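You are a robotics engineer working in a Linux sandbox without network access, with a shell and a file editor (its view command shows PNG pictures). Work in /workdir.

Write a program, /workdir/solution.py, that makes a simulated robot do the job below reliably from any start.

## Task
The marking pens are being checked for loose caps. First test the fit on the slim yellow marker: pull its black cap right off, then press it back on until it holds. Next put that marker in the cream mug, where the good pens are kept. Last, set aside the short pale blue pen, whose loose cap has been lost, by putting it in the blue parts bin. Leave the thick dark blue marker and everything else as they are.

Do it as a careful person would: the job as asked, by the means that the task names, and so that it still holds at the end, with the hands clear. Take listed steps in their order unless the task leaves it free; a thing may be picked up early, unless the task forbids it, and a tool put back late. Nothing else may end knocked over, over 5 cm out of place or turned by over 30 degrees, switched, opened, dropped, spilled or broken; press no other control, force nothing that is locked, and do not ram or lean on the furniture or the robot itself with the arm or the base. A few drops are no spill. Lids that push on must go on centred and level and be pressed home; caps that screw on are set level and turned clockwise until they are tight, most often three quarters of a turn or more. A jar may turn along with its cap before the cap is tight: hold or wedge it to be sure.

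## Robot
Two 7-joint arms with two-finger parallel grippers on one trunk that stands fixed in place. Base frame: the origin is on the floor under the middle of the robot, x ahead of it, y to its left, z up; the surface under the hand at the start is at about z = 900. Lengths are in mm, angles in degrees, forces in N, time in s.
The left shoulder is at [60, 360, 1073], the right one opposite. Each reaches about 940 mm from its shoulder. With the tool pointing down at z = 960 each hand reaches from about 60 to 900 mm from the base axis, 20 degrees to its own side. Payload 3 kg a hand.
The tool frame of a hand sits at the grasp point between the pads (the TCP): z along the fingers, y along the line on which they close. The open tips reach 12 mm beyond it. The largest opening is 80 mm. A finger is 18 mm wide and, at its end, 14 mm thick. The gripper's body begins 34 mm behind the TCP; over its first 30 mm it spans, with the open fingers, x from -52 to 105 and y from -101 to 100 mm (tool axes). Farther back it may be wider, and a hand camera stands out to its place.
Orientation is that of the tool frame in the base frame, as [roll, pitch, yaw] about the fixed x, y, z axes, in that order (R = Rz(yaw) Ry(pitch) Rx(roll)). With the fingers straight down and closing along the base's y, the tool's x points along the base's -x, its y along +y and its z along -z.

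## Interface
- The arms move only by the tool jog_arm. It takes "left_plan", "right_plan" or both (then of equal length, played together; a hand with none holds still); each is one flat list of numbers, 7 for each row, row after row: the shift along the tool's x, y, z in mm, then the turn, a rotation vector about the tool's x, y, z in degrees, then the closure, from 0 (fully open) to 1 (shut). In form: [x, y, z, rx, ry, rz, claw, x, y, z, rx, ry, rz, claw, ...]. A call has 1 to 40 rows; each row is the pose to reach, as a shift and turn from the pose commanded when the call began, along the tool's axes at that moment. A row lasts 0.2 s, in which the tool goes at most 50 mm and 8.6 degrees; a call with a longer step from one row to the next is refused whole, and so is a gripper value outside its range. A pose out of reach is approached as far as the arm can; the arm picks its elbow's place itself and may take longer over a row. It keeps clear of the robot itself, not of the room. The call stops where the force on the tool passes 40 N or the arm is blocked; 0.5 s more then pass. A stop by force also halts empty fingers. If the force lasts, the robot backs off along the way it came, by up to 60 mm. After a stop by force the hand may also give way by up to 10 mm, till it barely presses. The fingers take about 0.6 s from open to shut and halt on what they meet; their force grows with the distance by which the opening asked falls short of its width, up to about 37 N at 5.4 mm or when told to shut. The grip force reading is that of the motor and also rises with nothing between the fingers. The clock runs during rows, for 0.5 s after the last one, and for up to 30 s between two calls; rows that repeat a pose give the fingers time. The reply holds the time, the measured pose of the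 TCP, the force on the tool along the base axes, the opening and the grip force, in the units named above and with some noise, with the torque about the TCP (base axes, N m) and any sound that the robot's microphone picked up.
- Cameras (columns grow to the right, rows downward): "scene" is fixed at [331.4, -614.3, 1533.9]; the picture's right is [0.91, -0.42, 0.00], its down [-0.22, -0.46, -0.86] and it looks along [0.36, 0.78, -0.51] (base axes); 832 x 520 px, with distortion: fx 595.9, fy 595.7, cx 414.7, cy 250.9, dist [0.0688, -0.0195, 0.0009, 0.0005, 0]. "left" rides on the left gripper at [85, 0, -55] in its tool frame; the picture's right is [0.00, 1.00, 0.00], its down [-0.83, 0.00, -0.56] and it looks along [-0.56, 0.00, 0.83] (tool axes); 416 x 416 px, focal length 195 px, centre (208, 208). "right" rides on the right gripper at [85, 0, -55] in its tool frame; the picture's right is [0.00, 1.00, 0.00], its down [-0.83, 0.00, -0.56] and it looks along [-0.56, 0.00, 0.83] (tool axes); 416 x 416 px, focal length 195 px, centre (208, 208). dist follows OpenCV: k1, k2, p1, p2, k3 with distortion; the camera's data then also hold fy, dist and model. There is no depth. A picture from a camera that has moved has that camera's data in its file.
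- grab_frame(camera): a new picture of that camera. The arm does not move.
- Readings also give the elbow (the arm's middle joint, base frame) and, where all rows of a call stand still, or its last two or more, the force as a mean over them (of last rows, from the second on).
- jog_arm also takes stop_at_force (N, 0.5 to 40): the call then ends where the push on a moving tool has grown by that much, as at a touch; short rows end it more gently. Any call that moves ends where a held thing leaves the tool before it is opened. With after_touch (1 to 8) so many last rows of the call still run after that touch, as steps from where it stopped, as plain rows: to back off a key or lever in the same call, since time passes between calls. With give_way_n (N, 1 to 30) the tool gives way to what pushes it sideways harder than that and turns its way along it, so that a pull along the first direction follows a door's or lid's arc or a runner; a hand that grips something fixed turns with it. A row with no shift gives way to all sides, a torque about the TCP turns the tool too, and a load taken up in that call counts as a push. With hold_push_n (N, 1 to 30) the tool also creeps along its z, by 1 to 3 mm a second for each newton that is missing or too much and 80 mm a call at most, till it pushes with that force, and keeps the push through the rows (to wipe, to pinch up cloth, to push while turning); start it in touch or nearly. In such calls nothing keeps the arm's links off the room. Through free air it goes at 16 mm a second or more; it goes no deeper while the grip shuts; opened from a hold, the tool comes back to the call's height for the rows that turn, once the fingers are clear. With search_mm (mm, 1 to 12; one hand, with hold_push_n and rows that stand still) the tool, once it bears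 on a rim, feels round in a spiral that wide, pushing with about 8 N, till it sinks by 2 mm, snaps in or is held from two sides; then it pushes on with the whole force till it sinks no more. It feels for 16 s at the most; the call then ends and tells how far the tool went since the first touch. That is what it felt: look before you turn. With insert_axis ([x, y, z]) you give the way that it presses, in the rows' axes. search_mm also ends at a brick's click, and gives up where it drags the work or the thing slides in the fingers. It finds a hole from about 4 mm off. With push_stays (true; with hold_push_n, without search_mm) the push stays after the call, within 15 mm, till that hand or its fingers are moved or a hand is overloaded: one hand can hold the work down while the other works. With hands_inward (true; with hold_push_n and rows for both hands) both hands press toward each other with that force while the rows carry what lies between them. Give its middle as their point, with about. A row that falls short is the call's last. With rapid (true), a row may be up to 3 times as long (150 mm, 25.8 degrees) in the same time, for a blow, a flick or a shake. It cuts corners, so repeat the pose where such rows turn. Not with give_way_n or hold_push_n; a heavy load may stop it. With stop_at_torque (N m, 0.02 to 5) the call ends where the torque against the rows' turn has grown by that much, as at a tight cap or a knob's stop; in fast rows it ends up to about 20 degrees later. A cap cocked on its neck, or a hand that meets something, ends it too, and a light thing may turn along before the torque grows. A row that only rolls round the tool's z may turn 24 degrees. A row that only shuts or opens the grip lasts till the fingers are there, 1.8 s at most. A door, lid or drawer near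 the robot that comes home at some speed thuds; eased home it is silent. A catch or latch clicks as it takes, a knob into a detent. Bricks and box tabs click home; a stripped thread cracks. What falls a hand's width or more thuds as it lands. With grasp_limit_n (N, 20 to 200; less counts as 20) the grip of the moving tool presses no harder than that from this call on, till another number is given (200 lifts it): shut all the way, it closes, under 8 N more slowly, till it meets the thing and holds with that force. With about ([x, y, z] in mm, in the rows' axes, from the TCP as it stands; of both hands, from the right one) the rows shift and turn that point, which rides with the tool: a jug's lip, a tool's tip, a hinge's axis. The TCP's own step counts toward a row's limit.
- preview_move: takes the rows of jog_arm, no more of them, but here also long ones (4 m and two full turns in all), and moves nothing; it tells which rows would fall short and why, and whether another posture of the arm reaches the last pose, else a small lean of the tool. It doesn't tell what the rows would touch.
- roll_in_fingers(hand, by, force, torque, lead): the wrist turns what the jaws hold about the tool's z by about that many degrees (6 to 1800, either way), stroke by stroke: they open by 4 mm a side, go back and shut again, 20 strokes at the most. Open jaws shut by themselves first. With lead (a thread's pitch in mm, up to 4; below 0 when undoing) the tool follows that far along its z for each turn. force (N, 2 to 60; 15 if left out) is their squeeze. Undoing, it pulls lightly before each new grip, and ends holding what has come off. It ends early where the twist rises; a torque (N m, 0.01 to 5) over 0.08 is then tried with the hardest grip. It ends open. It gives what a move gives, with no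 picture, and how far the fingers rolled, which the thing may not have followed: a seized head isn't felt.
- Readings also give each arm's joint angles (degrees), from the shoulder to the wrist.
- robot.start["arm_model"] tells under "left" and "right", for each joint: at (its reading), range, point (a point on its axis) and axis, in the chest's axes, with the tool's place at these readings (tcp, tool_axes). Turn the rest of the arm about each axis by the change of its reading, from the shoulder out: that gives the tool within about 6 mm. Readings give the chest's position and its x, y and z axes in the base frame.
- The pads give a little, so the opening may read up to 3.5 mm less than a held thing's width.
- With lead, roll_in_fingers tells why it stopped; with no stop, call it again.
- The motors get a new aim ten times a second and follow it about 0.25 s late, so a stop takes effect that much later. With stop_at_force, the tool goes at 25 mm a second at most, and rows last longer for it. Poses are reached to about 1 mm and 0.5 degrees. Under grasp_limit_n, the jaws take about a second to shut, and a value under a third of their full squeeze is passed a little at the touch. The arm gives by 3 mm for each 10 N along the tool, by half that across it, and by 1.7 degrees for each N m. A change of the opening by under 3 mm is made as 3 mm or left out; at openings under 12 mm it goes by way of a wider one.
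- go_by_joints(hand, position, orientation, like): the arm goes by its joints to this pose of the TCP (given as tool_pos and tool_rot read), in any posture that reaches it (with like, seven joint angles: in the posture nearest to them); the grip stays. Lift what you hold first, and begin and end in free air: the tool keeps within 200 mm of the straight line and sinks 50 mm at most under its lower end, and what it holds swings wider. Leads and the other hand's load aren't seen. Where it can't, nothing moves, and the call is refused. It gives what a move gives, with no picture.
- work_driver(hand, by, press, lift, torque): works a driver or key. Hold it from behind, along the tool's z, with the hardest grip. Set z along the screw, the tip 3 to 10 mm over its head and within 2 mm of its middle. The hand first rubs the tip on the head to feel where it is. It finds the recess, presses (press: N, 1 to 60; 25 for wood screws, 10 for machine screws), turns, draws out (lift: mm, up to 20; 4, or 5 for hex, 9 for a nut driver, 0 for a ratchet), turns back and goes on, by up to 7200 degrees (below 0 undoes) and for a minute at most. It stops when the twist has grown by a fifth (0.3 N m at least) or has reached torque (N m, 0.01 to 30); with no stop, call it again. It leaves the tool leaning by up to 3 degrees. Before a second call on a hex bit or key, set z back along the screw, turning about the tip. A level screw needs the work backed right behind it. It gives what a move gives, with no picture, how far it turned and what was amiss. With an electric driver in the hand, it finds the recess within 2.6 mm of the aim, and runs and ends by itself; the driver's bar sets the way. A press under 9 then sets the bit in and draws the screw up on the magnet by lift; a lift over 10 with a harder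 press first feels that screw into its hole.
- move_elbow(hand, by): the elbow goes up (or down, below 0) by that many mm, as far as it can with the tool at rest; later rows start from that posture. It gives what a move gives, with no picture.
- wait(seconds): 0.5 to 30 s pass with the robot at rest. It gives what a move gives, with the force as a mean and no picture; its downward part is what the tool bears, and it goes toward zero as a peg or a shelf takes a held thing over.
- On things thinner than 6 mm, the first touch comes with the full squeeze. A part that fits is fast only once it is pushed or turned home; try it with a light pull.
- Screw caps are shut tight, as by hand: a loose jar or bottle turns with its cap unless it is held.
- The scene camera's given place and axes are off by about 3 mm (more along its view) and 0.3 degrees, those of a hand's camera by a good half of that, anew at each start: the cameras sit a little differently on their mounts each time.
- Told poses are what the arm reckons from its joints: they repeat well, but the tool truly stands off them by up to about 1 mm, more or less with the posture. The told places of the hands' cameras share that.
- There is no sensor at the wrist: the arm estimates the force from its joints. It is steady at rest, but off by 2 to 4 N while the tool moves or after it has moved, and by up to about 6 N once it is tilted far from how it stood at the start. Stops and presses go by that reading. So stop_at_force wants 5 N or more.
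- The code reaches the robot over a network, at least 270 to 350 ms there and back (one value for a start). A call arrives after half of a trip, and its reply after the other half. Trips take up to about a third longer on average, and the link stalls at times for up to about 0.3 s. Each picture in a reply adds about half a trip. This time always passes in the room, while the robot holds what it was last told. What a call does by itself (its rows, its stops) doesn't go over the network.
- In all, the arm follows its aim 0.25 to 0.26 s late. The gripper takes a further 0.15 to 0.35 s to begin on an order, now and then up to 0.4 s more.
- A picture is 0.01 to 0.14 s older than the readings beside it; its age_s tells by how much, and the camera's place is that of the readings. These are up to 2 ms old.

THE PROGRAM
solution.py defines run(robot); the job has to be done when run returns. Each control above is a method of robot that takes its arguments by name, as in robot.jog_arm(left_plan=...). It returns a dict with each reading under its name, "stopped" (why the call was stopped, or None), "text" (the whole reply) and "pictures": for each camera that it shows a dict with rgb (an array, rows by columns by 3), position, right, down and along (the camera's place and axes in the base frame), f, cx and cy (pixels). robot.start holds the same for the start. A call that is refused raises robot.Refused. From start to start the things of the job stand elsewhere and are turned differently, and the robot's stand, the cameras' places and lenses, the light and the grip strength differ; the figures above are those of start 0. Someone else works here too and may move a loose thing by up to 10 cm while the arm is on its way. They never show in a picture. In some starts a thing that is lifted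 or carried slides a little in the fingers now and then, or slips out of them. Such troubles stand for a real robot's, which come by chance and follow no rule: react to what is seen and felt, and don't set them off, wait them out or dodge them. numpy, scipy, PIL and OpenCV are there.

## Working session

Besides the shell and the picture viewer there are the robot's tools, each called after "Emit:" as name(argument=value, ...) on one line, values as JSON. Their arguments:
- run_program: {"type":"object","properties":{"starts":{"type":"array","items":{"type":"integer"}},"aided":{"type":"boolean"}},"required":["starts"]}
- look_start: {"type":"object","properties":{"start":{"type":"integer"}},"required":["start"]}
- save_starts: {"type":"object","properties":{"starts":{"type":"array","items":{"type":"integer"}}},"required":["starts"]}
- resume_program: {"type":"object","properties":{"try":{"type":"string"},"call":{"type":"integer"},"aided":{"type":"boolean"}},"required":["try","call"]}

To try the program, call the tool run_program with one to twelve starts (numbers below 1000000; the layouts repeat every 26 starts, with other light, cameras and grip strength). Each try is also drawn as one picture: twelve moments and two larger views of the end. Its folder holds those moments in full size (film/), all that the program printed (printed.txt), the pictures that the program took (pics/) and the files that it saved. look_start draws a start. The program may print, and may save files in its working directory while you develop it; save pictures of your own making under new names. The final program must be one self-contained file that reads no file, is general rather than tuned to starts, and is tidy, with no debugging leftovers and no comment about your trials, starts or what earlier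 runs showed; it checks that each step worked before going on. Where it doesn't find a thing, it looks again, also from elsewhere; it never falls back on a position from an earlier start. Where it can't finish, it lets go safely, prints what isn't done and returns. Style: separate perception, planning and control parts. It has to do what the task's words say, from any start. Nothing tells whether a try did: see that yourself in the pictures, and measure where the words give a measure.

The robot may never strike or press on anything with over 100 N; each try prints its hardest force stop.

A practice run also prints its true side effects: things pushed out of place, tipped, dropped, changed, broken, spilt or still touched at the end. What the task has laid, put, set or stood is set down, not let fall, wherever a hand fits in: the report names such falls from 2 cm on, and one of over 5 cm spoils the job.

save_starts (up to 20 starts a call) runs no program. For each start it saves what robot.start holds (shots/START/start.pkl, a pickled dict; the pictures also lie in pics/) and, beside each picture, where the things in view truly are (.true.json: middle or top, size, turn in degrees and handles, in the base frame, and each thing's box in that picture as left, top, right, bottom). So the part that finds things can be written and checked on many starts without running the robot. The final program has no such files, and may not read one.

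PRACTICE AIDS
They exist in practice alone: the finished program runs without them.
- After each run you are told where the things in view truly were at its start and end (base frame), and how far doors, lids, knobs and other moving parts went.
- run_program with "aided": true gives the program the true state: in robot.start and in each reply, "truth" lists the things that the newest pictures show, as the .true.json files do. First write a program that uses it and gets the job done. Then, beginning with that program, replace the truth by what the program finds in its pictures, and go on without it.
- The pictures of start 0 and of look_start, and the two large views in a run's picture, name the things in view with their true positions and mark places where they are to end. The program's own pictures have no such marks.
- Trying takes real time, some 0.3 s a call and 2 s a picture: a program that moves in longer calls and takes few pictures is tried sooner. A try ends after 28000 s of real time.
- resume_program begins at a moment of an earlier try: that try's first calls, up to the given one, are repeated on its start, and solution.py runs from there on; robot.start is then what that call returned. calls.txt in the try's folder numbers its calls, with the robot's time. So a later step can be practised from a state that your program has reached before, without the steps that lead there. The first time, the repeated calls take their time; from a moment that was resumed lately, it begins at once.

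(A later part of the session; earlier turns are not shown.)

```bash
cd /workdir && cat src/3_control.py
```

```text
# ======================================================================================
# Control
# ======================================================================================

SIDES = ("left", "right")
FULL_OPENING = 80.0
PARKED = {"left": pointing_down([480, 300, 1260], 0), "right": pointing_down([440, -210, 1320], 0)}
PAIR_STIFFNESS = 1.05  # N per mm between the two hands when both hold the marker


class Setback(Exception):
    """A step has not worked, but may when it is begun afresh."""


class Impasse(Exception):
    """The job cannot go on."""


class Rig:
    """The arms and cameras, with their newest readings."""

    def __init__(self, robot):
        self.robot, self.readings = robot, robot.start
        self.closure = {side: float(self.opening(side) < 30.0) for side in SIDES}
        self.sounds = ""
        self.calibration, self.first_views = {}, []
        for camera, picture in robot.start["pictures"].items():
            view = View(picture, self.hand(camera))
            error = find_mount_error(view) if camera in SIDES else np.zeros(3)
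            self.calibration[camera] = (view.gains, error)
            self.first_views.append(View(picture, self.hand(camera), view.gains, error))

    def pose(self, side):
        rotation = Rotation.from_euler("xyz", self.readings[f"{side}_tool_rot"], degrees=True)
        return Pose(np.array(self.readings[f"{side}_tool_pos"], float), rotation.as_matrix())

    def opening(self, side):
        return float(self.readings[f"{side}_grip_width"])

    def force(self, side):
        return np.array(self.readings[f"{side}_contact_force"], float)

    def hand(self, camera):
        return Hand(self.pose(camera), self.opening(camera)) if camera in SIDES else None

    def holds(self, side):
        return self.closure[side] == 1.0 and 9.0 < self.opening(side) < 30.0

    def look(self, camera):
        picture = self.robot.grab_frame(camera=camera)["pictures"][camera]
        return View(picture, self.hand(camera), *self.calibration.get(camera, ()))

    def jog(self, rows, **options):
        """Play rows of shift and turn for one or both hands; True if the call was stopped."""
        plans = {f"{side}_plan": [float(value) for row in plan for value in (*row, self.closure[side])]
                 for side, plan in rows.items()}
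        try:
            self.readings = self.robot.jog_arm(**plans, **options)
        except self.robot.Refused as refusal:
            raise Setback(f"a move was refused ({refusal})") from refusal
        self.sounds += " ".join(line for line in self.readings["text"].splitlines() if "heard" in line)
        return bool(self.readings["stopped"])

    def rows_to(self, side, poses):
        start = self.pose(side)
        return [(*start.to_tool(pose.position),
                 *Rotation.from_matrix(start.rotation.T @ pose.rotation).as_rotvec(degrees=True))
                for pose in poses]

    def move(self, stride=35.0, **goals):
        """Move one or both hands through free air, and check that they arrive."""
        steps = max(steps_between(side, self.pose(side), goal, stride) for side, goal in goals.items())
        paths = {side: path_between(side, self.pose(side), goal, steps) for side, goal in goals.items()}
        for first in range(0, steps, 22):
            if self.jog({side: self.rows_to(side, path[first:first + 22]) for side, path in paths.items()}):
                raise Setback(f"a move was stopped ({self.readings['stopped']})")
        for side, goal in goals.items():
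            miss = np.array(self.rows_to(side, [goal])[0])
            if np.linalg.norm(miss[:3]) > 8.0 or np.linalg.norm(miss[3:]) > 5.0:
                raise Setback(f"the {side} hand did not reach its place")

    def creep(self, side, goal, limit=6.0):
        """Move slowly toward the goal; True if the hand has met something, felt twice in one place."""
        for _ in range(4):
            start = self.pose(side)
            steps = min(steps_between(side, start, goal, 5.0), 40)
            if not self.jog({side: self.rows_to(side, path_between(side, start, goal, steps))},
                            stop_at_force=limit):
                return False
            if np.linalg.norm(self.pose(side).position - start.position) < 3.0:
                break
        return True

    def slide(self, side, distance, stride=4.0, **options):
        """Shift the hand's aim along its fingers, whatever load it bears."""
        steps = min(int(abs(distance) / stride) + 1, 40)
        shifts = np.linspace(0.0, distance, steps + 1)[1:]
        return self.jog({side: [(0, 0, shift, 0, 0, 0) for shift in shifts]}, **options)

    def grip(self, side, opening=0.0):
        self.closure[side] = 1.0 - min(opening / FULL_OPENING, 1.0)
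        self.jog({side: [(0,) * 6] * 3})

    def park(self, side):
        """Take an empty hand up and out of the way, with the arm in its resting posture."""
        if np.linalg.norm(self.pose(side).position - PARKED[side].position) < 10.0:
            return
        self.rise(side, HIGH_Z)
        angles = Rotation.from_matrix(PARKED[side].rotation).as_euler("xyz", degrees=True)
        try:
            self.readings = self.robot.go_by_joints(
                hand=side, position=PARKED[side].position.tolist(), orientation=angles.tolist(),
                like=self.robot.start[f"{side}_joint angles"])
        except self.robot.Refused:
            self.move(**{side: PARKED[side]})

    def rise(self, side, z):
        if self.pose(side).position[2] < z - 5.0:
            self.move(**{side: within_reach(side, self.pose(side).at_height(z))})


# ======================================================================================
# The job
# ======================================================================================

LOOKOUTS = [{"left": pointing_down([x, 330 - inward, z], yaw, (lean, 0)),
             "right": pointing_down([x, inward - 240, z], -yaw, (lean, 0))}
            for x, inward, z, yaw, lean in ((520, 80, 1220, 0, 8), (660, 60, 1160, -20, 0),
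                                            (430, 100, 1160, 0, -10))]


class Job:
    """The steps of the task, and what is known of the things on the bench."""

    def __init__(self, rig):
        self.rig = rig
        self.mug = self.bin = self.station = self.bin_plan = None
        self.bin_views = []
        self.sightings = {MARKER: [], FLUX_PEN: locate_pen(rig.first_views, FLUX_PEN)}
        self.cap_tested = self.pen_carried = False

    # ---- looking ----

    def look_around(self):
        """Fresh views of the bench from one lookout after another."""
        for side in SIDES:
            self.rig.park(side)
        for lookout in (PARKED, *LOOKOUTS):
            self.rig.move(**lookout)
            yield [self.rig.look(camera) for camera in ("scene", *SIDES)]

    def search(self, find, name, views=()):
        found = find(views) if views else None
        rounds = self.look_around()
        while not found:
            views = next(rounds, None)
            if views is None:
                raise Impasse(f"the {name} is nowhere to be seen")
            found = find(views)
        return found

    def survey(self):
        views = self.rig.first_views
        self.mug = self.search(find_mug, "mug", views)
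        self.bin = self.search(find_bin, "bin", views)
        self.sightings[MARKER] = self.search(partial(locate_pen, kind=MARKER), MARKER.name, views)
        self.station = handover_station(self.sightings[MARKER][0])
        self.rig.move(left=self.mug_entry().at_height(HIGH_Z))
        self.look_at_mug()

    def mug_entry(self):
        entry = plan_mug_entry(self.mug, self.bin)
        if entry is None:
            raise Setback("the hand has no room over the mug")
        return entry

    def look_at_mug(self):
        """Update the mug's place from the left hand's camera; returns the view."""
        view = self.rig.look("left")
        centre, quality = fit_mug([view], self.mug.centre)
        if quality > 0.35:
            self.mug = Vessel(centre, self.mug.yaw)
        else:
            self.mug = self.search(find_mug, "mug", [view, self.rig.look("scene")])
        return view

    def look_at_bin(self):
        """Update the bin's place from the left hand's camera; returns the view."""
        view = self.rig.look("left")
        seen, quality = fit_bin([view], (*self.bin.centre[:2], self.bin.yaw))
        if quality < 0.35:
            self.bin_views = []
            self.bin = self.search(find_bin, "bin", [view, self.rig.look("scene")])
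            return view
        if displacement(self.bin, seen) > 12.0:
            self.bin_views = []
        self.bin_views.append(view)
        self.bin, _ = fit_bin(self.bin_views, (*seen.centre[:2], seen.yaw), (3.0, 1.5))
        return view

    # ---- picking up ----

    def grasp_for(self, kind, pen):
        grasp = plan_grasp(kind, pen, self.mug, self.bin)
        if grasp is None:
            raise Setback(f"no hand can get at the {kind.name}")
        return grasp

    def hover_over(self, kind):
        """Bring a hand over the pen and measure it from there; None if it is not where expected."""
        rig = self.rig
        if not self.sightings[kind]:
            self.sightings[kind] = self.search(partial(locate_pen, kind=kind), kind.name)
        guess = self.sightings[kind].pop(0)
        grasp = plan_grasp(kind, guess, self.mug, self.bin)
        if grasp is None:
            return None
        side, idle = grasp.side, SIDES[grasp.side == "left"]
        rig.park(idle)
        rig.rise(side, LOOK_Z)
        rig.move(**{side: pen_look_pose(grasp)})
        found = [pen for quality, pen in find_pens(rig.look(side), kind) if quality > 0.5]
        if not found:
            return None
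        self.sightings[kind] = found[:1]
        if np.linalg.norm(found[0].centre - guess.centre) > 30 or found[0].axis @ guess.axis < 0.9 \
                or self.grasp_for(kind, found[0]).side != side:
            return None
        return found[0]

    def try_grasp(self, kind, pen, grasp):
        """Come down over the pen, check that it still lies there, grip it and lift it."""
        rig, side = self.rig, grasp.side
        rig.grip(side, grasp.opening)
        rig.move(**{side: grasp.pose.at_height(LOOK_Z)})
        if not rig.creep(side, grasp.pose.at_height(LAST_LOOK_Z), 8.0) \
                and still_lies_there(rig.look(side), kind, pen):
            rig.creep(side, grasp.pose, 8.0)
            if rig.pose(side).position[2] < GRASP_Z + 22.0:
                rig.grip(side)
                if abs(rig.opening(side) - 2 * kind.radius) > 4.5:
                    rig.grip(side, grasp.opening)
        rig.rise(side, LOOK_Z)
        return rig.holds(side)

    def set_down(self, side, pose):
        rig = self.rig
        rig.rise(side, TRAVEL_Z)
        rig.move(**{side: pose.at_height(max(rig.pose(side).position[2], TRAVEL_Z))})
        rig.creep(side, pose, 8.0)
        rig.grip(side, 45.0)
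        rig.rise(side, TRAVEL_Z)

    def pick_up(self, kind):
        """End with the pen crosswise in the right hand; returns the grasp and the pen as it lay."""
        for _ in range(10):
            pen = self.hover_over(kind)
            if pen is None:
                continue
            grasp = self.grasp_for(kind, pen)
            if not self.try_grasp(kind, pen, grasp):
                continue
            if grasp.direct:
                self.sightings[kind] = []
                return grasp, pen
            relay = plan_relay(kind, pen, grasp, bare_spot(self.rig.first_views, self.mug, self.station))
            self.set_down(grasp.side, relay)
            shifted = relay.rotation @ grasp.pose.rotation.T
            self.sightings[kind] = [Pen(relay.to_base(grasp.pose.to_tool(pen.centre)), shifted @ pen.axis)]
        raise Setback(f"the {kind.name} could not be picked up")

    # ---- from hand to hand ----

    def check_hold(self, kind, *sides):
        for side in sides:
            if not self.rig.holds(side):
                raise Setback(f"the {kind.name} has slipped out of the {side} hand")

    def present(self, kind):
        """Pick the pen up and hold it out to the left hand; returns its free end in the right's frame."""
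        grasp, pen = self.pick_up(kind)
        giver = giving_pose(self.station)
        end = grasp.pose.to_tool(pen.centre + kind.end * pen.axis) * [1, 0, 1]
        self.rig.move(right=giver, left=taking_pose(giver, end, -110.0))
        self.check_hold(kind, "right")
        return end

    def take_end(self, kind, end, overlap):
        """Find the pen's free end by touch and grip it with the left hand; returns the end as felt."""
        rig = self.rig

        def left_at(depth):
            return taking_pose(rig.pose("right"), end, depth)
        rig.grip("left")
        rig.move(left=left_at(-22.0))
        if not rig.creep("left", left_at(18.0), 5.0):
            self.check_hold(kind, "right")
            raise Setback(f"the end of the {kind.name} is not where it should be")
        tips = rig.pose("right").to_tool(rig.pose("left").to_base([0, 0, FINGERTIP]))
        end = np.array([tips[0], end[1], end[2]])
        rig.move(left=left_at(-8.0))
        rig.grip("left", 2 * kind.radius + 24.0)
        if rig.creep("left", left_at(overlap), 8.0):
            raise Setback(f"the left hand could not get round the {kind.name}")
        rig.grip("left")
        self.check_hold(kind, *SIDES)
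        return end

    def let_left_have(self, kind):
        rig = self.rig
        rig.grip("right", 2 * kind.radius + 24.0)
        rig.move(right=rig.pose("right").advanced(-60.0))
        rig.move(right=rig.pose("right").advanced(-90.0), left=rig.pose("left").at_height(HIGH_Z))
        rig.park("right")
        self.check_hold(kind, "left")

    # ---- the cap ----

    def test_cap(self):
        """With the barrel in the right hand and the cap in the left, pull it off and press it home."""
        rig = self.rig
        axis = rig.pose("left").rotation[:, 2]
        unloaded = rig.force("right")

        def push():
            return float((rig.force("right") - unloaded) @ axis)

        def gap():
            return float((rig.pose("right").position - rig.pose("left").position) @ axis)

        def relax():
            for _ in range(3):
                if abs(push()) > 1.5:
                    rig.slide("left", -push() / PAIR_STIFFNESS)

        def holds_when_tugged():
            before = push()
            rig.slide("left", -4.5)
            resisted = before - push() > 2.5
            rig.slide("left", 4.5)
            return resisted

        seated = gap()
        rig.slide("left", -60.0)
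        self.check_hold(MARKER, *SIDES)
        if gap() - seated < 50.0:
            raise Setback("the cap did not come off")
        for force in (15.0, 22.0, 30.0):
            rig.sounds = ""
            rig.slide("left", gap() - seated + force / PAIR_STIFFNESS + 6.0, 3.0, stop_at_force=force)
            relax()
            self.check_hold(MARKER, *SIDES)
            if ("snap" in rig.sounds or abs(gap() - seated) < 1.0) and holds_when_tugged():
                self.cap_tested = True
                return gap() - seated
        raise Setback("the cap did not go back on")

    # ---- putting down ----

    def stand_in_mug(self):
        rig = self.rig
        protrusion = FINGERTIP - CAP_OVERLAP + MARKER_LENGTH
        for _ in range(5):
            aim, entry = self.mug, self.mug_entry()
            rig.move(left=entry.at_height(HIGH_Z))
            self.check_hold(MARKER, "left")
            self.look_at_mug()
            if displacement(aim, self.mug) > 10.0:
                continue
            entry = self.mug_entry()
            rig.move(left=entry.at_height(MUG_RIM_Z + protrusion + 12.0))
            rig.creep("left", entry.at_height(MUG_FLOOR_Z + protrusion - 8.0), 5.0)
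            if rig.pose("left").position[2] < MUG_FLOOR_Z + protrusion + 20.0:
                rig.grip("left", 27.0)
                rig.rise("left", HIGH_Z)
                return
            rig.rise("left", HIGH_Z)
        raise Setback("the marker did not go into the mug")

    def update_bin_plan(self, overlaps):
        """Plan afresh if the bin is not where the plan had it; True if so."""
        if self.bin_plan and displacement(self.bin_plan.made_for, self.bin) < 9.0:
            return False
        self.bin_plan = plan_bin_entry(self.mug, self.bin, overlaps)
        return True

    def lower_into_bin(self):
        rig, overlap = self.rig, self.bin_plan.overlap
        for _ in range(5):
            for pose in route_past_mug(rig.pose("left"), above_bin(self.bin_plan.entry, overlap), self.mug):
                rig.move(left=pose)
            self.check_hold(FLUX_PEN, "left")
            self.look_at_bin()
            if self.update_bin_plan([overlap]):
                continue
            entry, _, made_for = self.bin_plan
            entry = Pose(entry.position + self.bin.centre - made_for.centre, entry.rotation)
            rig.creep("left", entry.advanced(9.0 if fall_height(entry, overlap) > 40.0 else 4.0), 5.0)
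            low_enough = fall_height(rig.pose("left"), overlap) < ALLOWED_FALL
            if low_enough:
                rig.grip("left", 32.0)
            rig.move(left=above_bin(entry, overlap), stride=20.0)
            if low_enough:
                return
            self.bin_plan, self.bin_views = None, []
            self.look_at_bin()
            self.update_bin_plan([overlap])
        raise Setback("the pen could not be brought low enough in the bin")

    # ---- the two halves of the task ----

    def deal_with_marker(self):
        end = self.take_end(MARKER, self.present(MARKER), CAP_OVERLAP)
        if not self.cap_tested:
            slid = self.test_cap()
            if abs(slid) > 3.0:
                self.rig.grip("left", 40.0)
                self.rig.slide("left", -CAP_OVERLAP - 25.0, 20.0)
                self.take_end(MARKER, end - [slid / 2, 0.0, 0.0], CAP_OVERLAP)
        self.let_left_have(MARKER)
        self.stand_in_mug()

    def marker_is_done(self):
        if not self.cap_tested:
            return False
        self.rig.move(left=self.mug_entry().at_height(HIGH_Z))
        return marker_in_mug(self.look_at_mug(), self.mug) > 100

    def deal_with_pen(self):
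        if not self.bin_views:
            self.rig.move(left=bin_look_pose(self.bin))
            self.look_at_bin()
        self.update_bin_plan(TAIL_OVERLAPS)
        self.take_end(FLUX_PEN, self.present(FLUX_PEN), self.bin_plan.overlap)
        self.let_left_have(FLUX_PEN)
        self.pen_carried = True
        self.lower_into_bin()

    def pen_is_done(self):
        if not self.pen_carried:
            return False
        self.rig.move(left=bin_check_pose(self.bin))
        return pen_in_bin(self.look_at_bin(), self.bin) > 100

    def clear_hands(self):
        """Lay down whatever a hand still holds, and take both hands out of the way."""
        rig = self.rig
        if rig.holds("left") and rig.holds("right"):
            rig.grip("left", 45.0)
        for side in sorted(SIDES, key=rig.holds):
            if rig.pose(side).position[2] < HIGH_Z - 5.0:
                rig.move(**{side: within_reach(side, rig.pose(side).advanced(-60.0))})
            rig.rise(side, HIGH_Z)
            if rig.holds(side):
                spot = bare_spot(rig.first_views, self.mug, self.station)
                self.set_down(side, pointing_down([spot[0], spot[1], GRASP_Z], 30.0))
            rig.park(side)

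    def accomplish(self, step, is_done):
        """Carry out a step until it is seen to be done, beginning afresh after a setback."""
        for _ in range(12):
            try:
                step()
            except Setback as setback:
                print(f"Setback: {setback}.")
                self.clear_hands()
            if is_done():
                return
        raise Impasse("there were too many setbacks")


def run(robot):
    job = Job(Rig(robot))
    remaining = ["test the marker's cap and put the marker in the mug", "put the pale blue pen in the bin"]
    try:
        job.survey()
        job.accomplish(job.deal_with_marker, job.marker_is_done)
        remaining.pop(0)
        job.accomplish(job.deal_with_pen, job.pen_is_done)
        remaining.pop(0)
    except (Setback, Impasse) as trouble:
        print(f"Stopping, because {trouble}.")
    try:
        job.clear_hands()
    except Setback as trouble:
        print(f"The hands could not be parked, because {trouble}.")
    print("Not done: " + "; ".join(remaining) + "." if remaining else "The job is done.")
```

```bash
cd /workdir && cat dev/wrap.py dev/x1.py dev/sm.sh dev/pm.py dev/sub.py dev/ld.py; ls runs runs/010*
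```

```text
# ---- development logging ----
import pickle, re
_run = run
def _f(a, n=0): return str(np.round(np.asarray(a, float), n).tolist()).replace('.0,', ',').replace('.0]', ']').replace(' ', '')
class _Spy:
    def __init__(s, r):
        s.r, s.start, s.Refused, s.n, s.last, s.calls = r, r.start, r.Refused, 0, r.start, 0
        s.log = open('log.txt', 'w'); s.tag = ''
        pickle.dump(r.start, open('start.pkl', 'wb'))
    def say(s, *a): print(*a, file=s.log, flush=True)
    def go_by_joints(s, **k): return s.jog_arm('go_by_joints', **k)
    def jog_arm(s, name='jog_arm', **k):
        s.calls += 1
        try: l = s.last = getattr(s.r, name)(**k)
        except s.Refused as e: s.say('REFUSED', name, e); raise
        if name != 'jog_arm': s.say(name, k['hand'], _f(l[k['hand']+'_joint angles']))
        ex = [x for x in l['text'].split('\n') if not x.startswith(('left j', 'right j', 'left_', 'right_', 'chest', 'time_s', 'stopped in'))]
        s.say(f"{s.calls} t{l['time_s']:.0f}", *[f"{h[0].upper() if h+'_plan' in k else h[0]}{_f(l[h+'_tool_pos'],1)} F{_f(l[h+'_contact_force'])} w{l[h+'_grip_width']}" for h in SIDES], 'STOP' if l['stopped'] else '', ' '.join(ex)[:160])
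        return l
    def grab_frame(s, camera):
        s.calls += 1
        r = s.r.grab_frame(camera=camera); s.n += 1
        pickle.dump({'pic': r['pictures'][camera], 'truth': r.get('truth'), 'state': {k: v for k, v in s.last.items() if k != 'pictures'}}, open(f'p{s.n:02d}_{camera}.pkl', 'wb'))
        t = ''
        for x in r.get('truth') or []:
            if 'bullet' in x['name'] or 'flux' in x['name']:
                for h in SIDES:
                    p = Pose(np.array(s.last[h+'_tool_pos']), Rotation.from_euler('xyz', s.last[h+'_tool_rot'], degrees=True).as_matrix()).to_tool(x['centre'])
                    if np.linalg.norm(p) < 75 and s.last[h+'_grip_width'] < 26: t += f" {x['name'].split()[-1]}@{h[0]}{_f(p,1)}t{x['tilt']}"
        s.say(f'{s.calls} PIC p{s.n:02d}_{camera}', t)
        return r
    def __getattr__(s, n): return getattr(s.r, n)
def run(robot):
    spy = _Spy(robot)
    def trace(owner, name, show):
        f = owner[name] if isinstance(owner, dict) else getattr(owner, name)
        def g(*a, **k):
            if show is None: spy.say('>', name)
            r = f(*a, **k)
            if show is not None: spy.say('=', name, show(r, a))
            return r
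        owner.__setitem__(name, g) if isinstance(owner, dict) else setattr(owner, name, g)
    G = globals()
    if 'traced' not in G:
        G['traced'] = 1
        for n in ('present', 'take_end', 'hover_over', 'try_grasp', 'test_cap', 'let_left_have', 'stand_in_mug', 'lower_into_bin', 'clear_hands', 'set_down'): trace(Job, n, None)
        for n in ('marker_in_mug', 'pen_in_bin', 'still_lies_there'): trace(G, n, lambda r, a: r)
        for n in ('look_at_mug', 'look_at_bin'): trace(Job, n, lambda r, a: f'mug {_f(a[0].mug.centre[:2],1)} bin {_f([*a[0].bin.centre[:2],a[0].bin.yaw],1)}')
        trace(G, 'plan_bin_entry', lambda r, a: f"{_f(coordinates('left', r.entry))} ov{r.overlap} fall {fall_height(r.entry, r.overlap):.1f}")
        trace(G, 'plan_grasp', lambda r, a: r and f"{r.side} {_f(coordinates(r.side, r.pose)[:4],1)} {r.opening:.0f} {r.direct} pen {_f(a[1].centre[:2],1)}")
        if EXTRA: EXTRA(spy)
    _run(spy)
    print('time', spy.last['time_s'], 'pics', spy.n)
EXTRA = None
def EXTRA(spy):
    f = Job.check_hold
    def g(s, kind, *sides):
        if sides != ('left',): s.rig.look('right')
        return f(s, kind, *sides)
    Job.check_hold = g
#!/bin/bash
# short summary of logs
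for r in "$@"; do echo "## $r $(grep -c . $r/log.txt)"; grep -E "@|plan_bin|heard: thud|still_lies_there False|REFUS|reach|= (marker|pen)_in|set_down|plan_grasp.* (False|None)" $r/log.txt | sed -E 's/ F\[[^]]*\]//g; s/^[0-9]+ PIC //; s/_(right|left) +/ /; s/\.[0-9]+//g; s/marker@/m@/g' | cut -c1-110 | paste -sd'|' ; done
import pickle,cv2,numpy as np,sys,glob
# pm.py run ncols numbers...
r,n=sys.argv[1],int(sys.argv[2]);ims=[]
for k in sys.argv[3:]:
    rr=r
    if ':' in k: rr,k=k.split(':')
    f=glob.glob(f'/workdir/runs/{rr}/p{int(k):02d}_*.pkl')[0];im=pickle.load(open(f,'rb'))['pic']['rgb'][:,:,::-1].copy()
    if im.shape[0]!=416: im=cv2.resize(im,(666,416))[:,125:541].copy()
    cv2.putText(im,rr[4:]+' '+f.split('/')[-1][:-4],(4,410),0,.5,(0,255,255));ims.append(im)
while len(ims)%n: ims.append(ims[0]*0)
cv2.imwrite('/workdir/dev/z.png',np.vstack([np.hstack(ims[i:i+n]) for i in range(0,len(ims),n)]))
def sub(f,*pairs):
    f='/workdir/'+f
    s=open(f).read()
    for a,b in pairs:
        assert s.count(a)==1,(s.count(a),a)
        s=s.replace(a,b)
    open(f,'w').write(s)
def between(f,a,b,new):
    f='/workdir/'+f
    s=open(f).read();i=s.index(a);j=s.index(b,i) if b else len(s)
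    open(f,'w').write(s[:i]+new+s[j:])
import sys,time,glob;sys.path.insert(0,'/workdir/dev')
from util import load,truth,pickle,json
exec(''.join(open(f).read() for f in sorted(glob.glob('/workdir/src/*.py'))))
cv2.setNumThreads(1)
np.set_printoptions(precision=1,suppress=True,linewidth=170)
def hand(st,c): return None if c=='scene' else Hand(Pose(np.array(st[c+'_tool_pos']),Rotation.from_euler('xyz',st[c+'_tool_rot'],degrees=True).as_matrix()),st[c+'_grip_width'])
def calib(d):
    C={}
    for c,p in d['pictures'].items():
        v=View(p,hand(d,c));C[c]=(v.gains,np.zeros(3) if c=='scene' else find_mount_error(v))
    return C
def sviews(i):
    d=load(i);C=calib(d);return {c:View(p,hand(d,c),*C[c]) for c,p in d['pictures'].items()}
def tmug(T):
    m=T['mug'];return np.array(m['centre'])-18.5*heading(m['yaw']),m['yaw']
def tbin(T):
    b=T['parts bin'];return np.array(b['centre']),b['yaw']+90
def perr(pen,kind,T):
    t=T['bullet marker' if kind is MARKER else 'flux pen'];d=pen.centre-t['centre']
    return np.array([d@pen.axis,d@np.cross(UP,pen.axis),bearing(pen.axis)])
def rviews(run):
    i=int(run.split('start')[1]);out=[]
    f=f'/workdir/runs/{run}/start.pkl'
    C=calib(pickle.load(open(f,'rb')) if glob.glob(f) else load(i))
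    for f in sorted(glob.glob(f'/workdir/runs/{run}/p*.pkl')):
        d=pickle.load(open(f,'rb'));c=f.split('_')[-1][:-4]
        v=View(d['pic'],hand(d['state'],c),*C[c]);v.T=dict(truth(i%26));v.T.update({t['name']:t for t in d['truth'] or []});v.name=f.split('/')[-1][:-4];v.state=d['state'];out.append(v)
    return out
runs:
003_start0
004_start0
005_start0
006_start0
007_start10
007_start11
007_start13
007_start15
007_start17
007_start2
007_start20
007_start21
007_start8
007_start9
008_start0
008_start15
009_start15
009_start20
009_start7
009_start8
010_start27
010_start28
010_start35
010_start36
010_start39
010_start43
010_start46
010_start47

runs/010_start27:
calls.txt
film
film.png
log.txt
p01_left.pkl
p02_right.pkl
p03_right.pkl
p04_right.pkl
p05_right.pkl
p06_right.pkl
p07_right.pkl
p08_left.pkl
p09_left.pkl
p10_left.pkl
p11_right.pkl
p12_right.pkl
p13_right.pkl
p14_right.pkl
p15_left.pkl
p16_left.pkl
pics
printed.txt
solution.py
start.pkl

runs/010_start28:
calls.txt
film
film.png
log.txt
p01_left.pkl
p02_right.pkl
p03_right.pkl
p04_right.pkl
p05_right.pkl
p06_right.pkl
p07_right.pkl
p08_left.pkl
p09_left.pkl
p10_left.pkl
p11_right.pkl
p12_right.pkl
p13_right.pkl
p14_right.pkl
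p15_left.pkl
p16_left.pkl
pics
printed.txt
solution.py
start.pkl

runs/010_start35:
calls.txt
film
film.png
log.txt
p01_left.pkl
p02_right.pkl
p03_right.pkl
p04_right.pkl
p05_right.pkl
p06_right.pkl
p07_right.pkl
p08_left.pkl
p09_left.pkl
p10_left.pkl
p11_right.pkl
p12_right.pkl
p13_right.pkl
p14_right.pkl
p15_left.pkl
p16_left.pkl
pics
printed.txt
solution.py
start.pkl

runs/010_start36:
calls.txt
film
film.png
log.txt
p01_left.pkl
p02_right.pkl
p03_right.pkl
p04_right.pkl
p05_right.pkl
p06_right.pkl
p07_right.pkl
p08_left.pkl
p09_left.pkl
p10_left.pkl
p11_right.pkl
p12_right.pkl
p13_right.pkl
p14_right.pkl
p15_right.pkl
p16_right.pkl
p17_right.pkl
p18_left.pkl
p19_left.pkl
pics
printed.txt
solution.py
start.pkl

runs/010_start39:
calls.txt
film
film.png
log.txt
p01_left.pkl
p02_right.pkl
p03_right.pkl
p04_scene.pkl
p05_left.pkl
p06_right.pkl
p07_right.pkl
p08_right.pkl
p09_right.pkl
p10_right.pkl
p11_right.pkl
p12_right.pkl
p13_right.pkl
p14_right.pkl
p15_left.pkl
p16_left.pkl
p17_left.pkl
p18_right.pkl
p19_right.pkl
p20_right.pkl
p21_right.pkl
p22_right.pkl
p23_right.pkl
p24_right.pkl
p25_right.pkl
p26_left.pkl
pics
printed.txt
solution.py
start.pkl

runs/010_start43:
calls.txt
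film
film.png
log.txt
p01_left.pkl
p02_right.pkl
p03_right.pkl
p04_right.pkl
p05_right.pkl
p06_right.pkl
p07_right.pkl
p08_right.pkl
p09_right.pkl
p10_left.pkl
p11_left.pkl
p12_left.pkl
p13_right.pkl
p14_right.pkl
p15_right.pkl
p16_right.pkl
p17_left.pkl
pics
printed.txt
solution.py
start.pkl

runs/010_start46:
calls.txt
film
film.png
log.txt
p01_left.pkl
p02_right.pkl
p03_right.pkl
p04_right.pkl
p05_right.pkl
p06_right.pkl
p07_right.pkl
p08_left.pkl
p09_left.pkl
p10_left.pkl
p11_right.pkl
p12_right.pkl
p13_right.pkl
p14_right.pkl
p15_right.pkl
p16_right.pkl
p17_right.pkl
p18_left.pkl
p19_left.pkl
pics
printed.txt
solution.py
start.pkl

runs/010_start47:
calls.txt
film
film.png
log.txt
p01_left.pkl
p02_right.pkl
p03_right.pkl
p04_right.pkl
p05_right.pkl
p06_right.pkl
p07_right.pkl
p08_right.pkl
p09_right.pkl
p100_left.pkl
p101_right.pkl
p102_right.pkl
p103_right.pkl
p104_scene.pkl
p105_left.pkl
p106_right.pkl
p107_right.pkl
p108_right.pkl
p109_scene.pkl
p10_left.pkl
p110_left.pkl
p111_right.pkl
p112_right.pkl
p113_right.pkl
p114_scene.pkl
p115_left.pkl
p116_right.pkl
p117_right.pkl
p118_right.pkl
p119_scene.pkl
p11_left.pkl
p120_left.pkl
p121_right.pkl
p122_right.pkl
p123_right.pkl
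p124_scene.pkl
p125_left.pkl
p126_right.pkl
p127_right.pkl
p128_right.pkl
p129_scene.pkl
p12_left.pkl
p130_left.pkl
p131_right.pkl
p132_right.pkl
p133_right.pkl
p134_scene.pkl
p135_left.pkl
p136_right.pkl
p137_right.pkl
p138_right.pkl
p139_scene.pkl
p13_right.pkl
p140_left.pkl
p141_right.pkl
p142_right.pkl
p143_right.pkl
p144_scene.pkl
p145_left.pkl
p146_right.pkl
p147_right.pkl
p148_right.pkl
p149_scene.pkl
p14_right.pkl
p150_left.pkl
p151_right.pkl
p152_right.pkl
p153_right.pkl
p154_scene.pkl
p155_left.pkl
p156_right.pkl
p157_right.pkl
p158_right.pkl
p159_scene.pkl
p15_right.pkl
p160_left.pkl
p161_right.pkl
p162_right.pkl
p163_right.pkl
p164_scene.pkl
p165_left.pkl
p166_right.pkl
p167_right.pkl
p168_right.pkl
p169_scene.pkl
p16_right.pkl
p170_left.pkl
p171_right.pkl
p172_right.pkl
p173_right.pkl
p174_scene.pkl
p175_left.pkl
p176_right.pkl
p177_right.pkl
p178_right.pkl
p179_scene.pkl
p17_right.pkl
p180_left.pkl
p181_right.pkl
p182_right.pkl
p183_right.pkl
p184_scene.pkl
p185_left.pkl
p186_right.pkl
p187_right.pkl
p188_right.pkl
p189_scene.pkl
p18_scene.pkl
p190_left.pkl
p191_right.pkl
p192_right.pkl
p193_right.pkl
p194_scene.pkl
p195_left.pkl
p196_right.pkl
p197_right.pkl
p198_right.pkl
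p199_scene.pkl
p19_left.pkl
p200_left.pkl
p201_right.pkl
p202_right.pkl
p203_right.pkl
p204_scene.pkl
p205_left.pkl
p206_right.pkl
p207_right.pkl
p208_right.pkl
p209_scene.pkl
p20_right.pkl
p210_left.pkl
p211_right.pkl
p212_right.pkl
p213_right.pkl
p214_scene.pkl
p215_left.pkl
p216_right.pkl
p217_right.pkl
p218_right.pkl
p219_scene.pkl
p21_right.pkl
p220_left.pkl
p221_right.pkl
p222_right.pkl
p223_right.pkl
p224_scene.pkl
p225_left.pkl
p226_right.pkl
p227_right.pkl
p228_right.pkl
p229_scene.pkl
p22_right.pkl
p230_left.pkl
p231_right.pkl
p232_right.pkl
p233_right.pkl
p234_scene.pkl
p235_left.pkl
p236_right.pkl
p237_right.pkl
p238_right.pkl
p239_scene.pkl
p23_right.pkl
p240_left.pkl
p241_right.pkl
p242_right.pkl
p243_right.pkl
p244_scene.pkl
p245_left.pkl
p246_right.pkl
p247_right.pkl
p248_right.pkl
p249_scene.pkl
p24_scene.pkl
p250_left.pkl
p251_right.pkl
p252_right.pkl
p253_right.pkl
p254_scene.pkl
p255_left.pkl
p256_right.pkl
p257_right.pkl
p258_right.pkl
p259_scene.pkl
p25_left.pkl
p260_left.pkl
p261_right.pkl
p262_right.pkl
p263_right.pkl
p264_scene.pkl
p265_left.pkl
p266_right.pkl
p267_right.pkl
p268_right.pkl
p269_scene.pkl
p26_right.pkl
p270_left.pkl
p271_right.pkl
p272_right.pkl
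p27_right.pkl
p28_right.pkl
p29_scene.pkl
p30_left.pkl
p31_right.pkl
p32_right.pkl
p33_right.pkl
p34_scene.pkl
p35_left.pkl
p36_right.pkl
p37_right.pkl
p38_right.pkl
p39_scene.pkl
p40_left.pkl
p41_right.pkl
p42_right.pkl
p43_right.pkl
p44_scene.pkl
p45_left.pkl
p46_right.pkl
p47_right.pkl
p48_right.pkl
p49_scene.pkl
p50_left.pkl
p51_right.pkl
p52_right.pkl
p53_right.pkl
p54_scene.pkl
p55_left.pkl
p56_right.pkl
p57_right.pkl
p58_right.pkl
p59_scene.pkl
p60_left.pkl
p61_right.pkl
p62_right.pkl
p63_right.pkl
p64_scene.pkl
p65_left.pkl
p66_right.pkl
p67_right.pkl
p68_right.pkl
p69_scene.pkl
p70_left.pkl
p71_right.pkl
p72_right.pkl
p73_right.pkl
p74_scene.pkl
p75_left.pkl
p76_right.pkl
p77_right.pkl
p78_right.pkl
p79_scene.pkl
p80_left.pkl
p81_right.pkl
p82_right.pkl
p83_right.pkl
p84_scene.pkl
p85_left.pkl
p86_right.pkl
p87_right.pkl
p88_right.pkl
p89_scene.pkl
p90_left.pkl
p91_right.pkl
p92_right.pkl
p93_right.pkl
p94_scene.pkl
p95_left.pkl
p96_right.pkl
p97_right.pkl
p98_right.pkl
p99_scene.pkl
pics
printed.txt
solution.py
start.pkl
```

```bash
cd /workdir && python3 dev/pm.py 010_start39 4 26 010_start27:16 010_start46:19 010_start43:17 010_start47:17 010_start47:21 010_start47:22 010_start47:18; cut -c1-200 runs/010_start39/log.txt | tail -32
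```

```text
102 t228 L[597.6,125.4,1161] F[5,0,-0] w27.2 R[597.3,5.1,1044.9] F[2,-0,0] w22.0  
103 PIC p24_right  pen@r[-2.8,-0.7,2.7]t135
> take_end
104 t230 L[597.6,125.5,1160.7] F[6,0,-1] w0.0 r[597.6,4.8,1044.8] F[2,-0,1] w22.0  
105 t232 L[597.2,62.2,1099.9] F[3,-0,-2] w0.0 r[597.5,4.8,1044.9] F[2,-2,1] w22.0  
106 t234 L[597.4,43.7,1080.5] F[3,-1,2] w0.0 r[598.2,3.4,1044.1] F[1,0,1] w22.0 STOP 
107 t236 L[597.7,42.7,1078.9] F[4,-1,-2] w0.0 r[598.1,2.2,1042.8] F[0,-0,1] w22.0 STOP 
108 t236 L[597.5,48,1085] F[4,-0,-2] w0.0 r[598.3,1.9,1042.8] F[0,-1,1] w22.0  
109 t239 L[597.6,47.7,1085.2] F[4,-0,-2] w45.2 r[598.3,2,1042.8] F[1,-1,1] w22.0  
110 t241 L[597.9,29.3,1067.3] F[4,1,-1] w45.2 r[598.3,2,1042.8] F[0,-1,1] w22.0  
111 t242 L[598.1,29.6,1067.4] F[5,1,-1] w22.4 r[598.1,2,1042.8] F[-0,-1,1] w22.0  
112 PIC p25_right  pen@l[2,-0.2,33.9]t135 pen@r[-3,0.1,4.1]t135
> let_left_have
113 t245 l[597.9,29.5,1067.4] F[5,1,-1] w22.4 R[598.1,2,1042.8] F[1,-1,1] w44.8  
114 t246 l[598.1,29.6,1067.2] F[4,1,-1] w22.4 R[598.2,-40.6,1085] F[1,-0,1] w44.8  
115 t247 L[597.8,29.3,1124.6] F[2,-1,-3] w22.4 R[598.7,-104.1,1147.9] F[2,0,1] w44.8  
go_by_joints right [15,-24,5,106,2,97,20]
116 t251 l[597.7,29,1124.5] F[2,-0,-2] w22.4 r[439.9,-210,1320.2] F[1,0,-1] w44.8  
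> lower_into_bin
117 t253 L[707.3,87.7,1116.8] F[2,-2,-0] w0.0 r[439.9,-210,1320.2] F[1,-0,1] w44.8 STOP heard: thud
> clear_hands
118 t255 L[699.4,120.1,1166.1] F[4,0,-2] w0.0 r[440.2,-210.1,1320.1] F[1,-0,-0] w44.8  
go_by_joints left [3,-24,4,115,2,88,7]
119 t257 l[480.1,300.6,1260.2] F[1,1,0] w0.0 r[439.9,-209.9,1320.2] F[0,1,-0] w44.8  
120 t262 L[744.9,149.3,1177.1] F[1,0,1] w0.0 r[439.7,-209.9,1320.3] F[0,0,-1] w44.8  
121 t265 L[866.8,83.2,1139.4] F[2,-0,-1] w0.0 r[440.1,-210.2,1320.3] F[1,0,-0] w44.8  
122 PIC p26_left 
= look_at_bin mug [733.4,280.7] bin [937,61.1,-78.1]
= pen_in_bin 275.89752197265625
> clear_hands
go_by_joints left [2,-24,5,115,2,88,6]
123 t271 l[480.2,299.7,1260.1] F[-1,1,-2] w0.0 r[439.9,-209.9,1320.2] F[1,1,-1] w44.8  
```

View /workdir/dev/z.png

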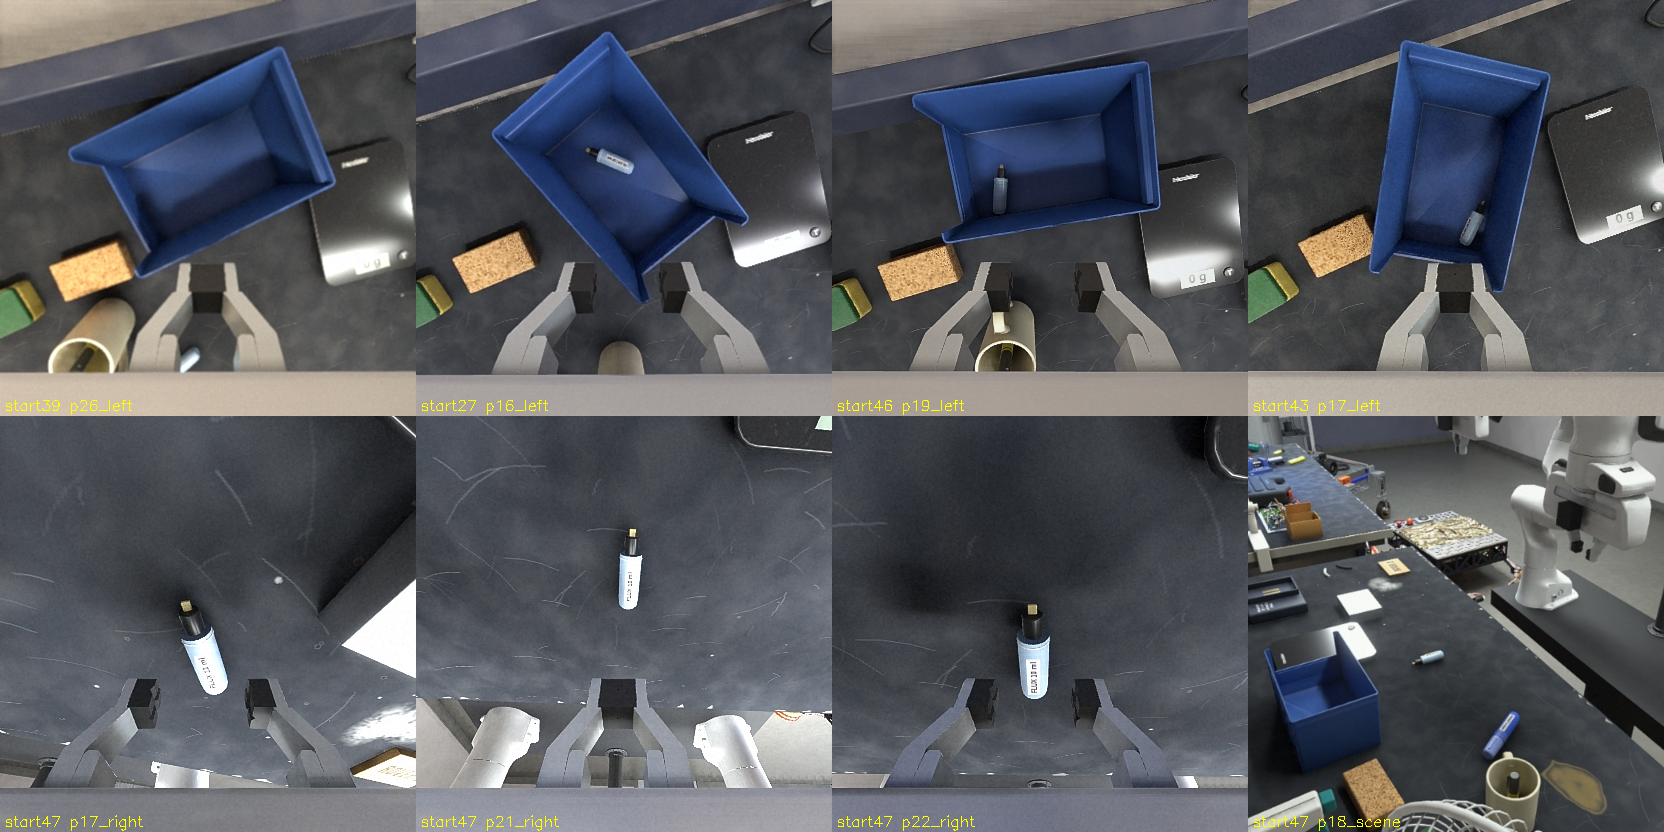

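```bash
cd /workdir && sed -n '/deal_with_pen\|plan_bin_entry/,$p' runs/010_start47/log.txt | sed -E 's/ F\[[^]]*\]//g' | cut -c1-170 | head -90; python3 dev/pm.py 010_start47 4 24 25 26 27 28 29 30 31
```

```text
= plan_bin_entry [881,77,977,0,18,-14] ov18.0 fall 33.1
> present
> hover_over
= plan_grasp right [638.4,-74.7,913,214] 39 True pen [624.3,-84.2]
go_by_joints left [-3,-24,8,115,3,88,5]
57 t136 l[479.8,300.2,1259.8] w27.1 r[440,-210,1319.9] w40.9  
58 t141 l[479.9,300.2,1259.8] w27.1 R[551.3,-133.7,1147.3] w40.9  
59 t144 l[480.1,300.2,1259.7] w27.1 R[618.9,-88.6,1044.9] w40.9  
60 PIC p13_right 
= plan_grasp right [637.1,-78.1,913,213.9] 39 True pen [623,-87.6]
= plan_grasp right [637.1,-78.1,913,213.9] 39 True pen [623,-87.6]
> try_grasp
61 t147 l[480.1,300.3,1259.8] w27.1 R[618.7,-88.6,1044.9] w38.0  
62 t148 l[479.6,299.9,1260] w27.1 R[636.6,-78.1,1035.7] w38.0  
63 t152 l[480.1,300.3,1259.8] w27.1 R[637.7,-77.7,954.1] w38.0  
64 PIC p14_right 
= still_lies_there False
65 t155 l[480.3,300.4,1259.7] w27.1 R[637,-77.9,1034.8] w38.0  
> hover_over
= plan_grasp right [637.1,-78.1,913,213.9] 39 True pen [623,-87.6]
66 t157 l[479.9,300.4,1259.8] w27.1 R[616.8,-92.6,1045.6] w38.0  
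67 PIC p15_right 
> hover_over
= plan_grasp right [620.4,-169.6,913,204.7] 45 True pen [607.3,-180.5]
68 t160 l[479.8,300.3,1259.9] w27.1 R[597.4,-180.2,1045.2] w38.0  
69 PIC p16_right 
= plan_grasp right [619.2,-170.4,913,205.3] 45 True pen [606.2,-181.4]
= plan_grasp right [619.2,-170.4,913,205.3] 45 True pen [606.2,-181.4]
> try_grasp
70 t164 l[479.9,300.1,1259.9] w27.1 R[597.7,-180.2,1044.8] w44.9  
71 t166 l[479.9,300.2,1260] w27.1 R[619.6,-170.2,1034.5] w44.9  
72 t170 l[479.9,300.1,1259.9] w27.1 R[619.3,-170.3,955.5] w44.9  
73 PIC p17_right 
= still_lies_there True
74 t173 l[479.9,300.1,1259.9] w27.1 R[619,-170.5,913.1] w44.9  
75 t175 l[479.9,300.1,1259.9] w27.1 R[619,-170.4,913.1] w22.1  
76 t176 l[480.1,300,1259.8] w27.1 R[619.3,-170.7,1034.2] w22.1  
77 t180 L[584,221.5,1198.7] w27.1 R[638.6,-31.3,1041.9] w0.0 STOP heard: thud
> clear_hands
go_by_joints left [-2,-24,8,115,3,88,5]
78 t182 l[480.4,300.4,1259.9] w27.1 r[638.6,-31.3,1041.5] w0.0  
79 t184 l[479.9,299.7,1260] w27.1 R[638.6,-59.1,1095.1] w0.0  
80 t185 l[480.1,299.8,1260] w27.1 R[638.4,-59.2,1124.9] w0.0  
go_by_joints right [9,-24,9,106,4,98,18]
81 t189 l[479.9,299.7,1260.1] w27.1 r[440.1,-210.3,1320] w0.0  
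> present
> hover_over
82 t190 L[480.2,300.7,1259.8] w27.1 R[440.2,-210.2,1319.9] w0.0  
83 PIC p18_scene 
84 PIC p19_left 
85 PIC p20_right 
= plan_grasp right [650.5,24,913,183.8] 39 True pen [633.5,22.9]
86 t199 l[480,300.6,1260] w27.1 R[575.7,-39.3,1117.6] w0.0  
87 t202 l[480,300.7,1260] w27.1 R[625.8,22.1,1045.8] w0.0  
88 PIC p21_right 
= plan_grasp right [651.5,12.3,913,181.1] 39 True pen [634.5,12]
= plan_grasp right [651.5,12.3,913,181.1] 39 True pen [634.5,12]
> try_grasp
89 t206 l[480.2,300.7,1259.9] w27.1 R[625.6,21.7,1045.1] w38.9  
90 t208 l[480.2,300.6,1259.9] w27.1 R[651.7,12.5,1036.2] w38.9  
91 t213 l[480.2,300.7,1259.9] w27.1 R[652,12.7,954.5] w38.9  
92 PIC p22_right 
= still_lies_there True
93 t216 l[480.2,300.7,1259.9] w27.1 R[651,12.2,912.6] w38.9  
94 t218 l[480.2,300.7,1259.9] w27.1 R[650.9,12.2,913] w22.1  
95 t220 l[480.4,300.6,1259.8] w27.1 R[651.7,12,1034.8] w0.0 STOP 
> clear_hands
96 t222 l[480.3,300.7,1259.9] w27.1 R[651.2,11.9,1095] w0.0  
97 t223 l[480.4,300.7,1259.8] w27.1 R[651.4,11.8,1124.2] w0.0  
go_by_joints right [9,-24,9,106,4,97,18]
98 t228 l[480.1,300.6,1260] w27.1 r[439.8,-210.7,1320.2] w0.0  
> present
> hover_over
= plan_grasp right [651.5,12.3,913,181.1] 39 True pen [634.5,12]
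99 t234 l[480.1,300.6,1260] w27.1 R[575.9,-47.1,1117.2] w0.0  
100 t236 l[480.1,300.6,1260] w27.1 R[627.2,12.4,1045.9] w0.0  
101 PIC p23_right 
> hover_over
102 t238 l[480.3,300.7,1259.9] w27.1 R[626.4,12.4,1124.8] w0.0  
go_by_joints right [10,-24,9,106,4,98,18]
103 t243 l[480.2,300.7,1259.9] w27.1 r[439.5,-210.2,1319.8] w0.0  
104 t244 L[480.3,299.8,1260] w27.1 R[440.3,-209.5,1320.7] w0.0  
105 PIC p24_scene 
106 PIC p25_left 
107 PIC p26_right 
= plan_grasp right [609.9,15.9,913,41.5] 39 True pen [622.6,27.1]
108 t250 l[479.6,299.8,1260.5] w27.1 R[631.8,32.9,1047.2] w0.0  
109 PIC p27_right 
> hover_over
= plan_grasp right [631.3,-20.4,913,129.3] 39 True pen [620.6,-7.2]
```

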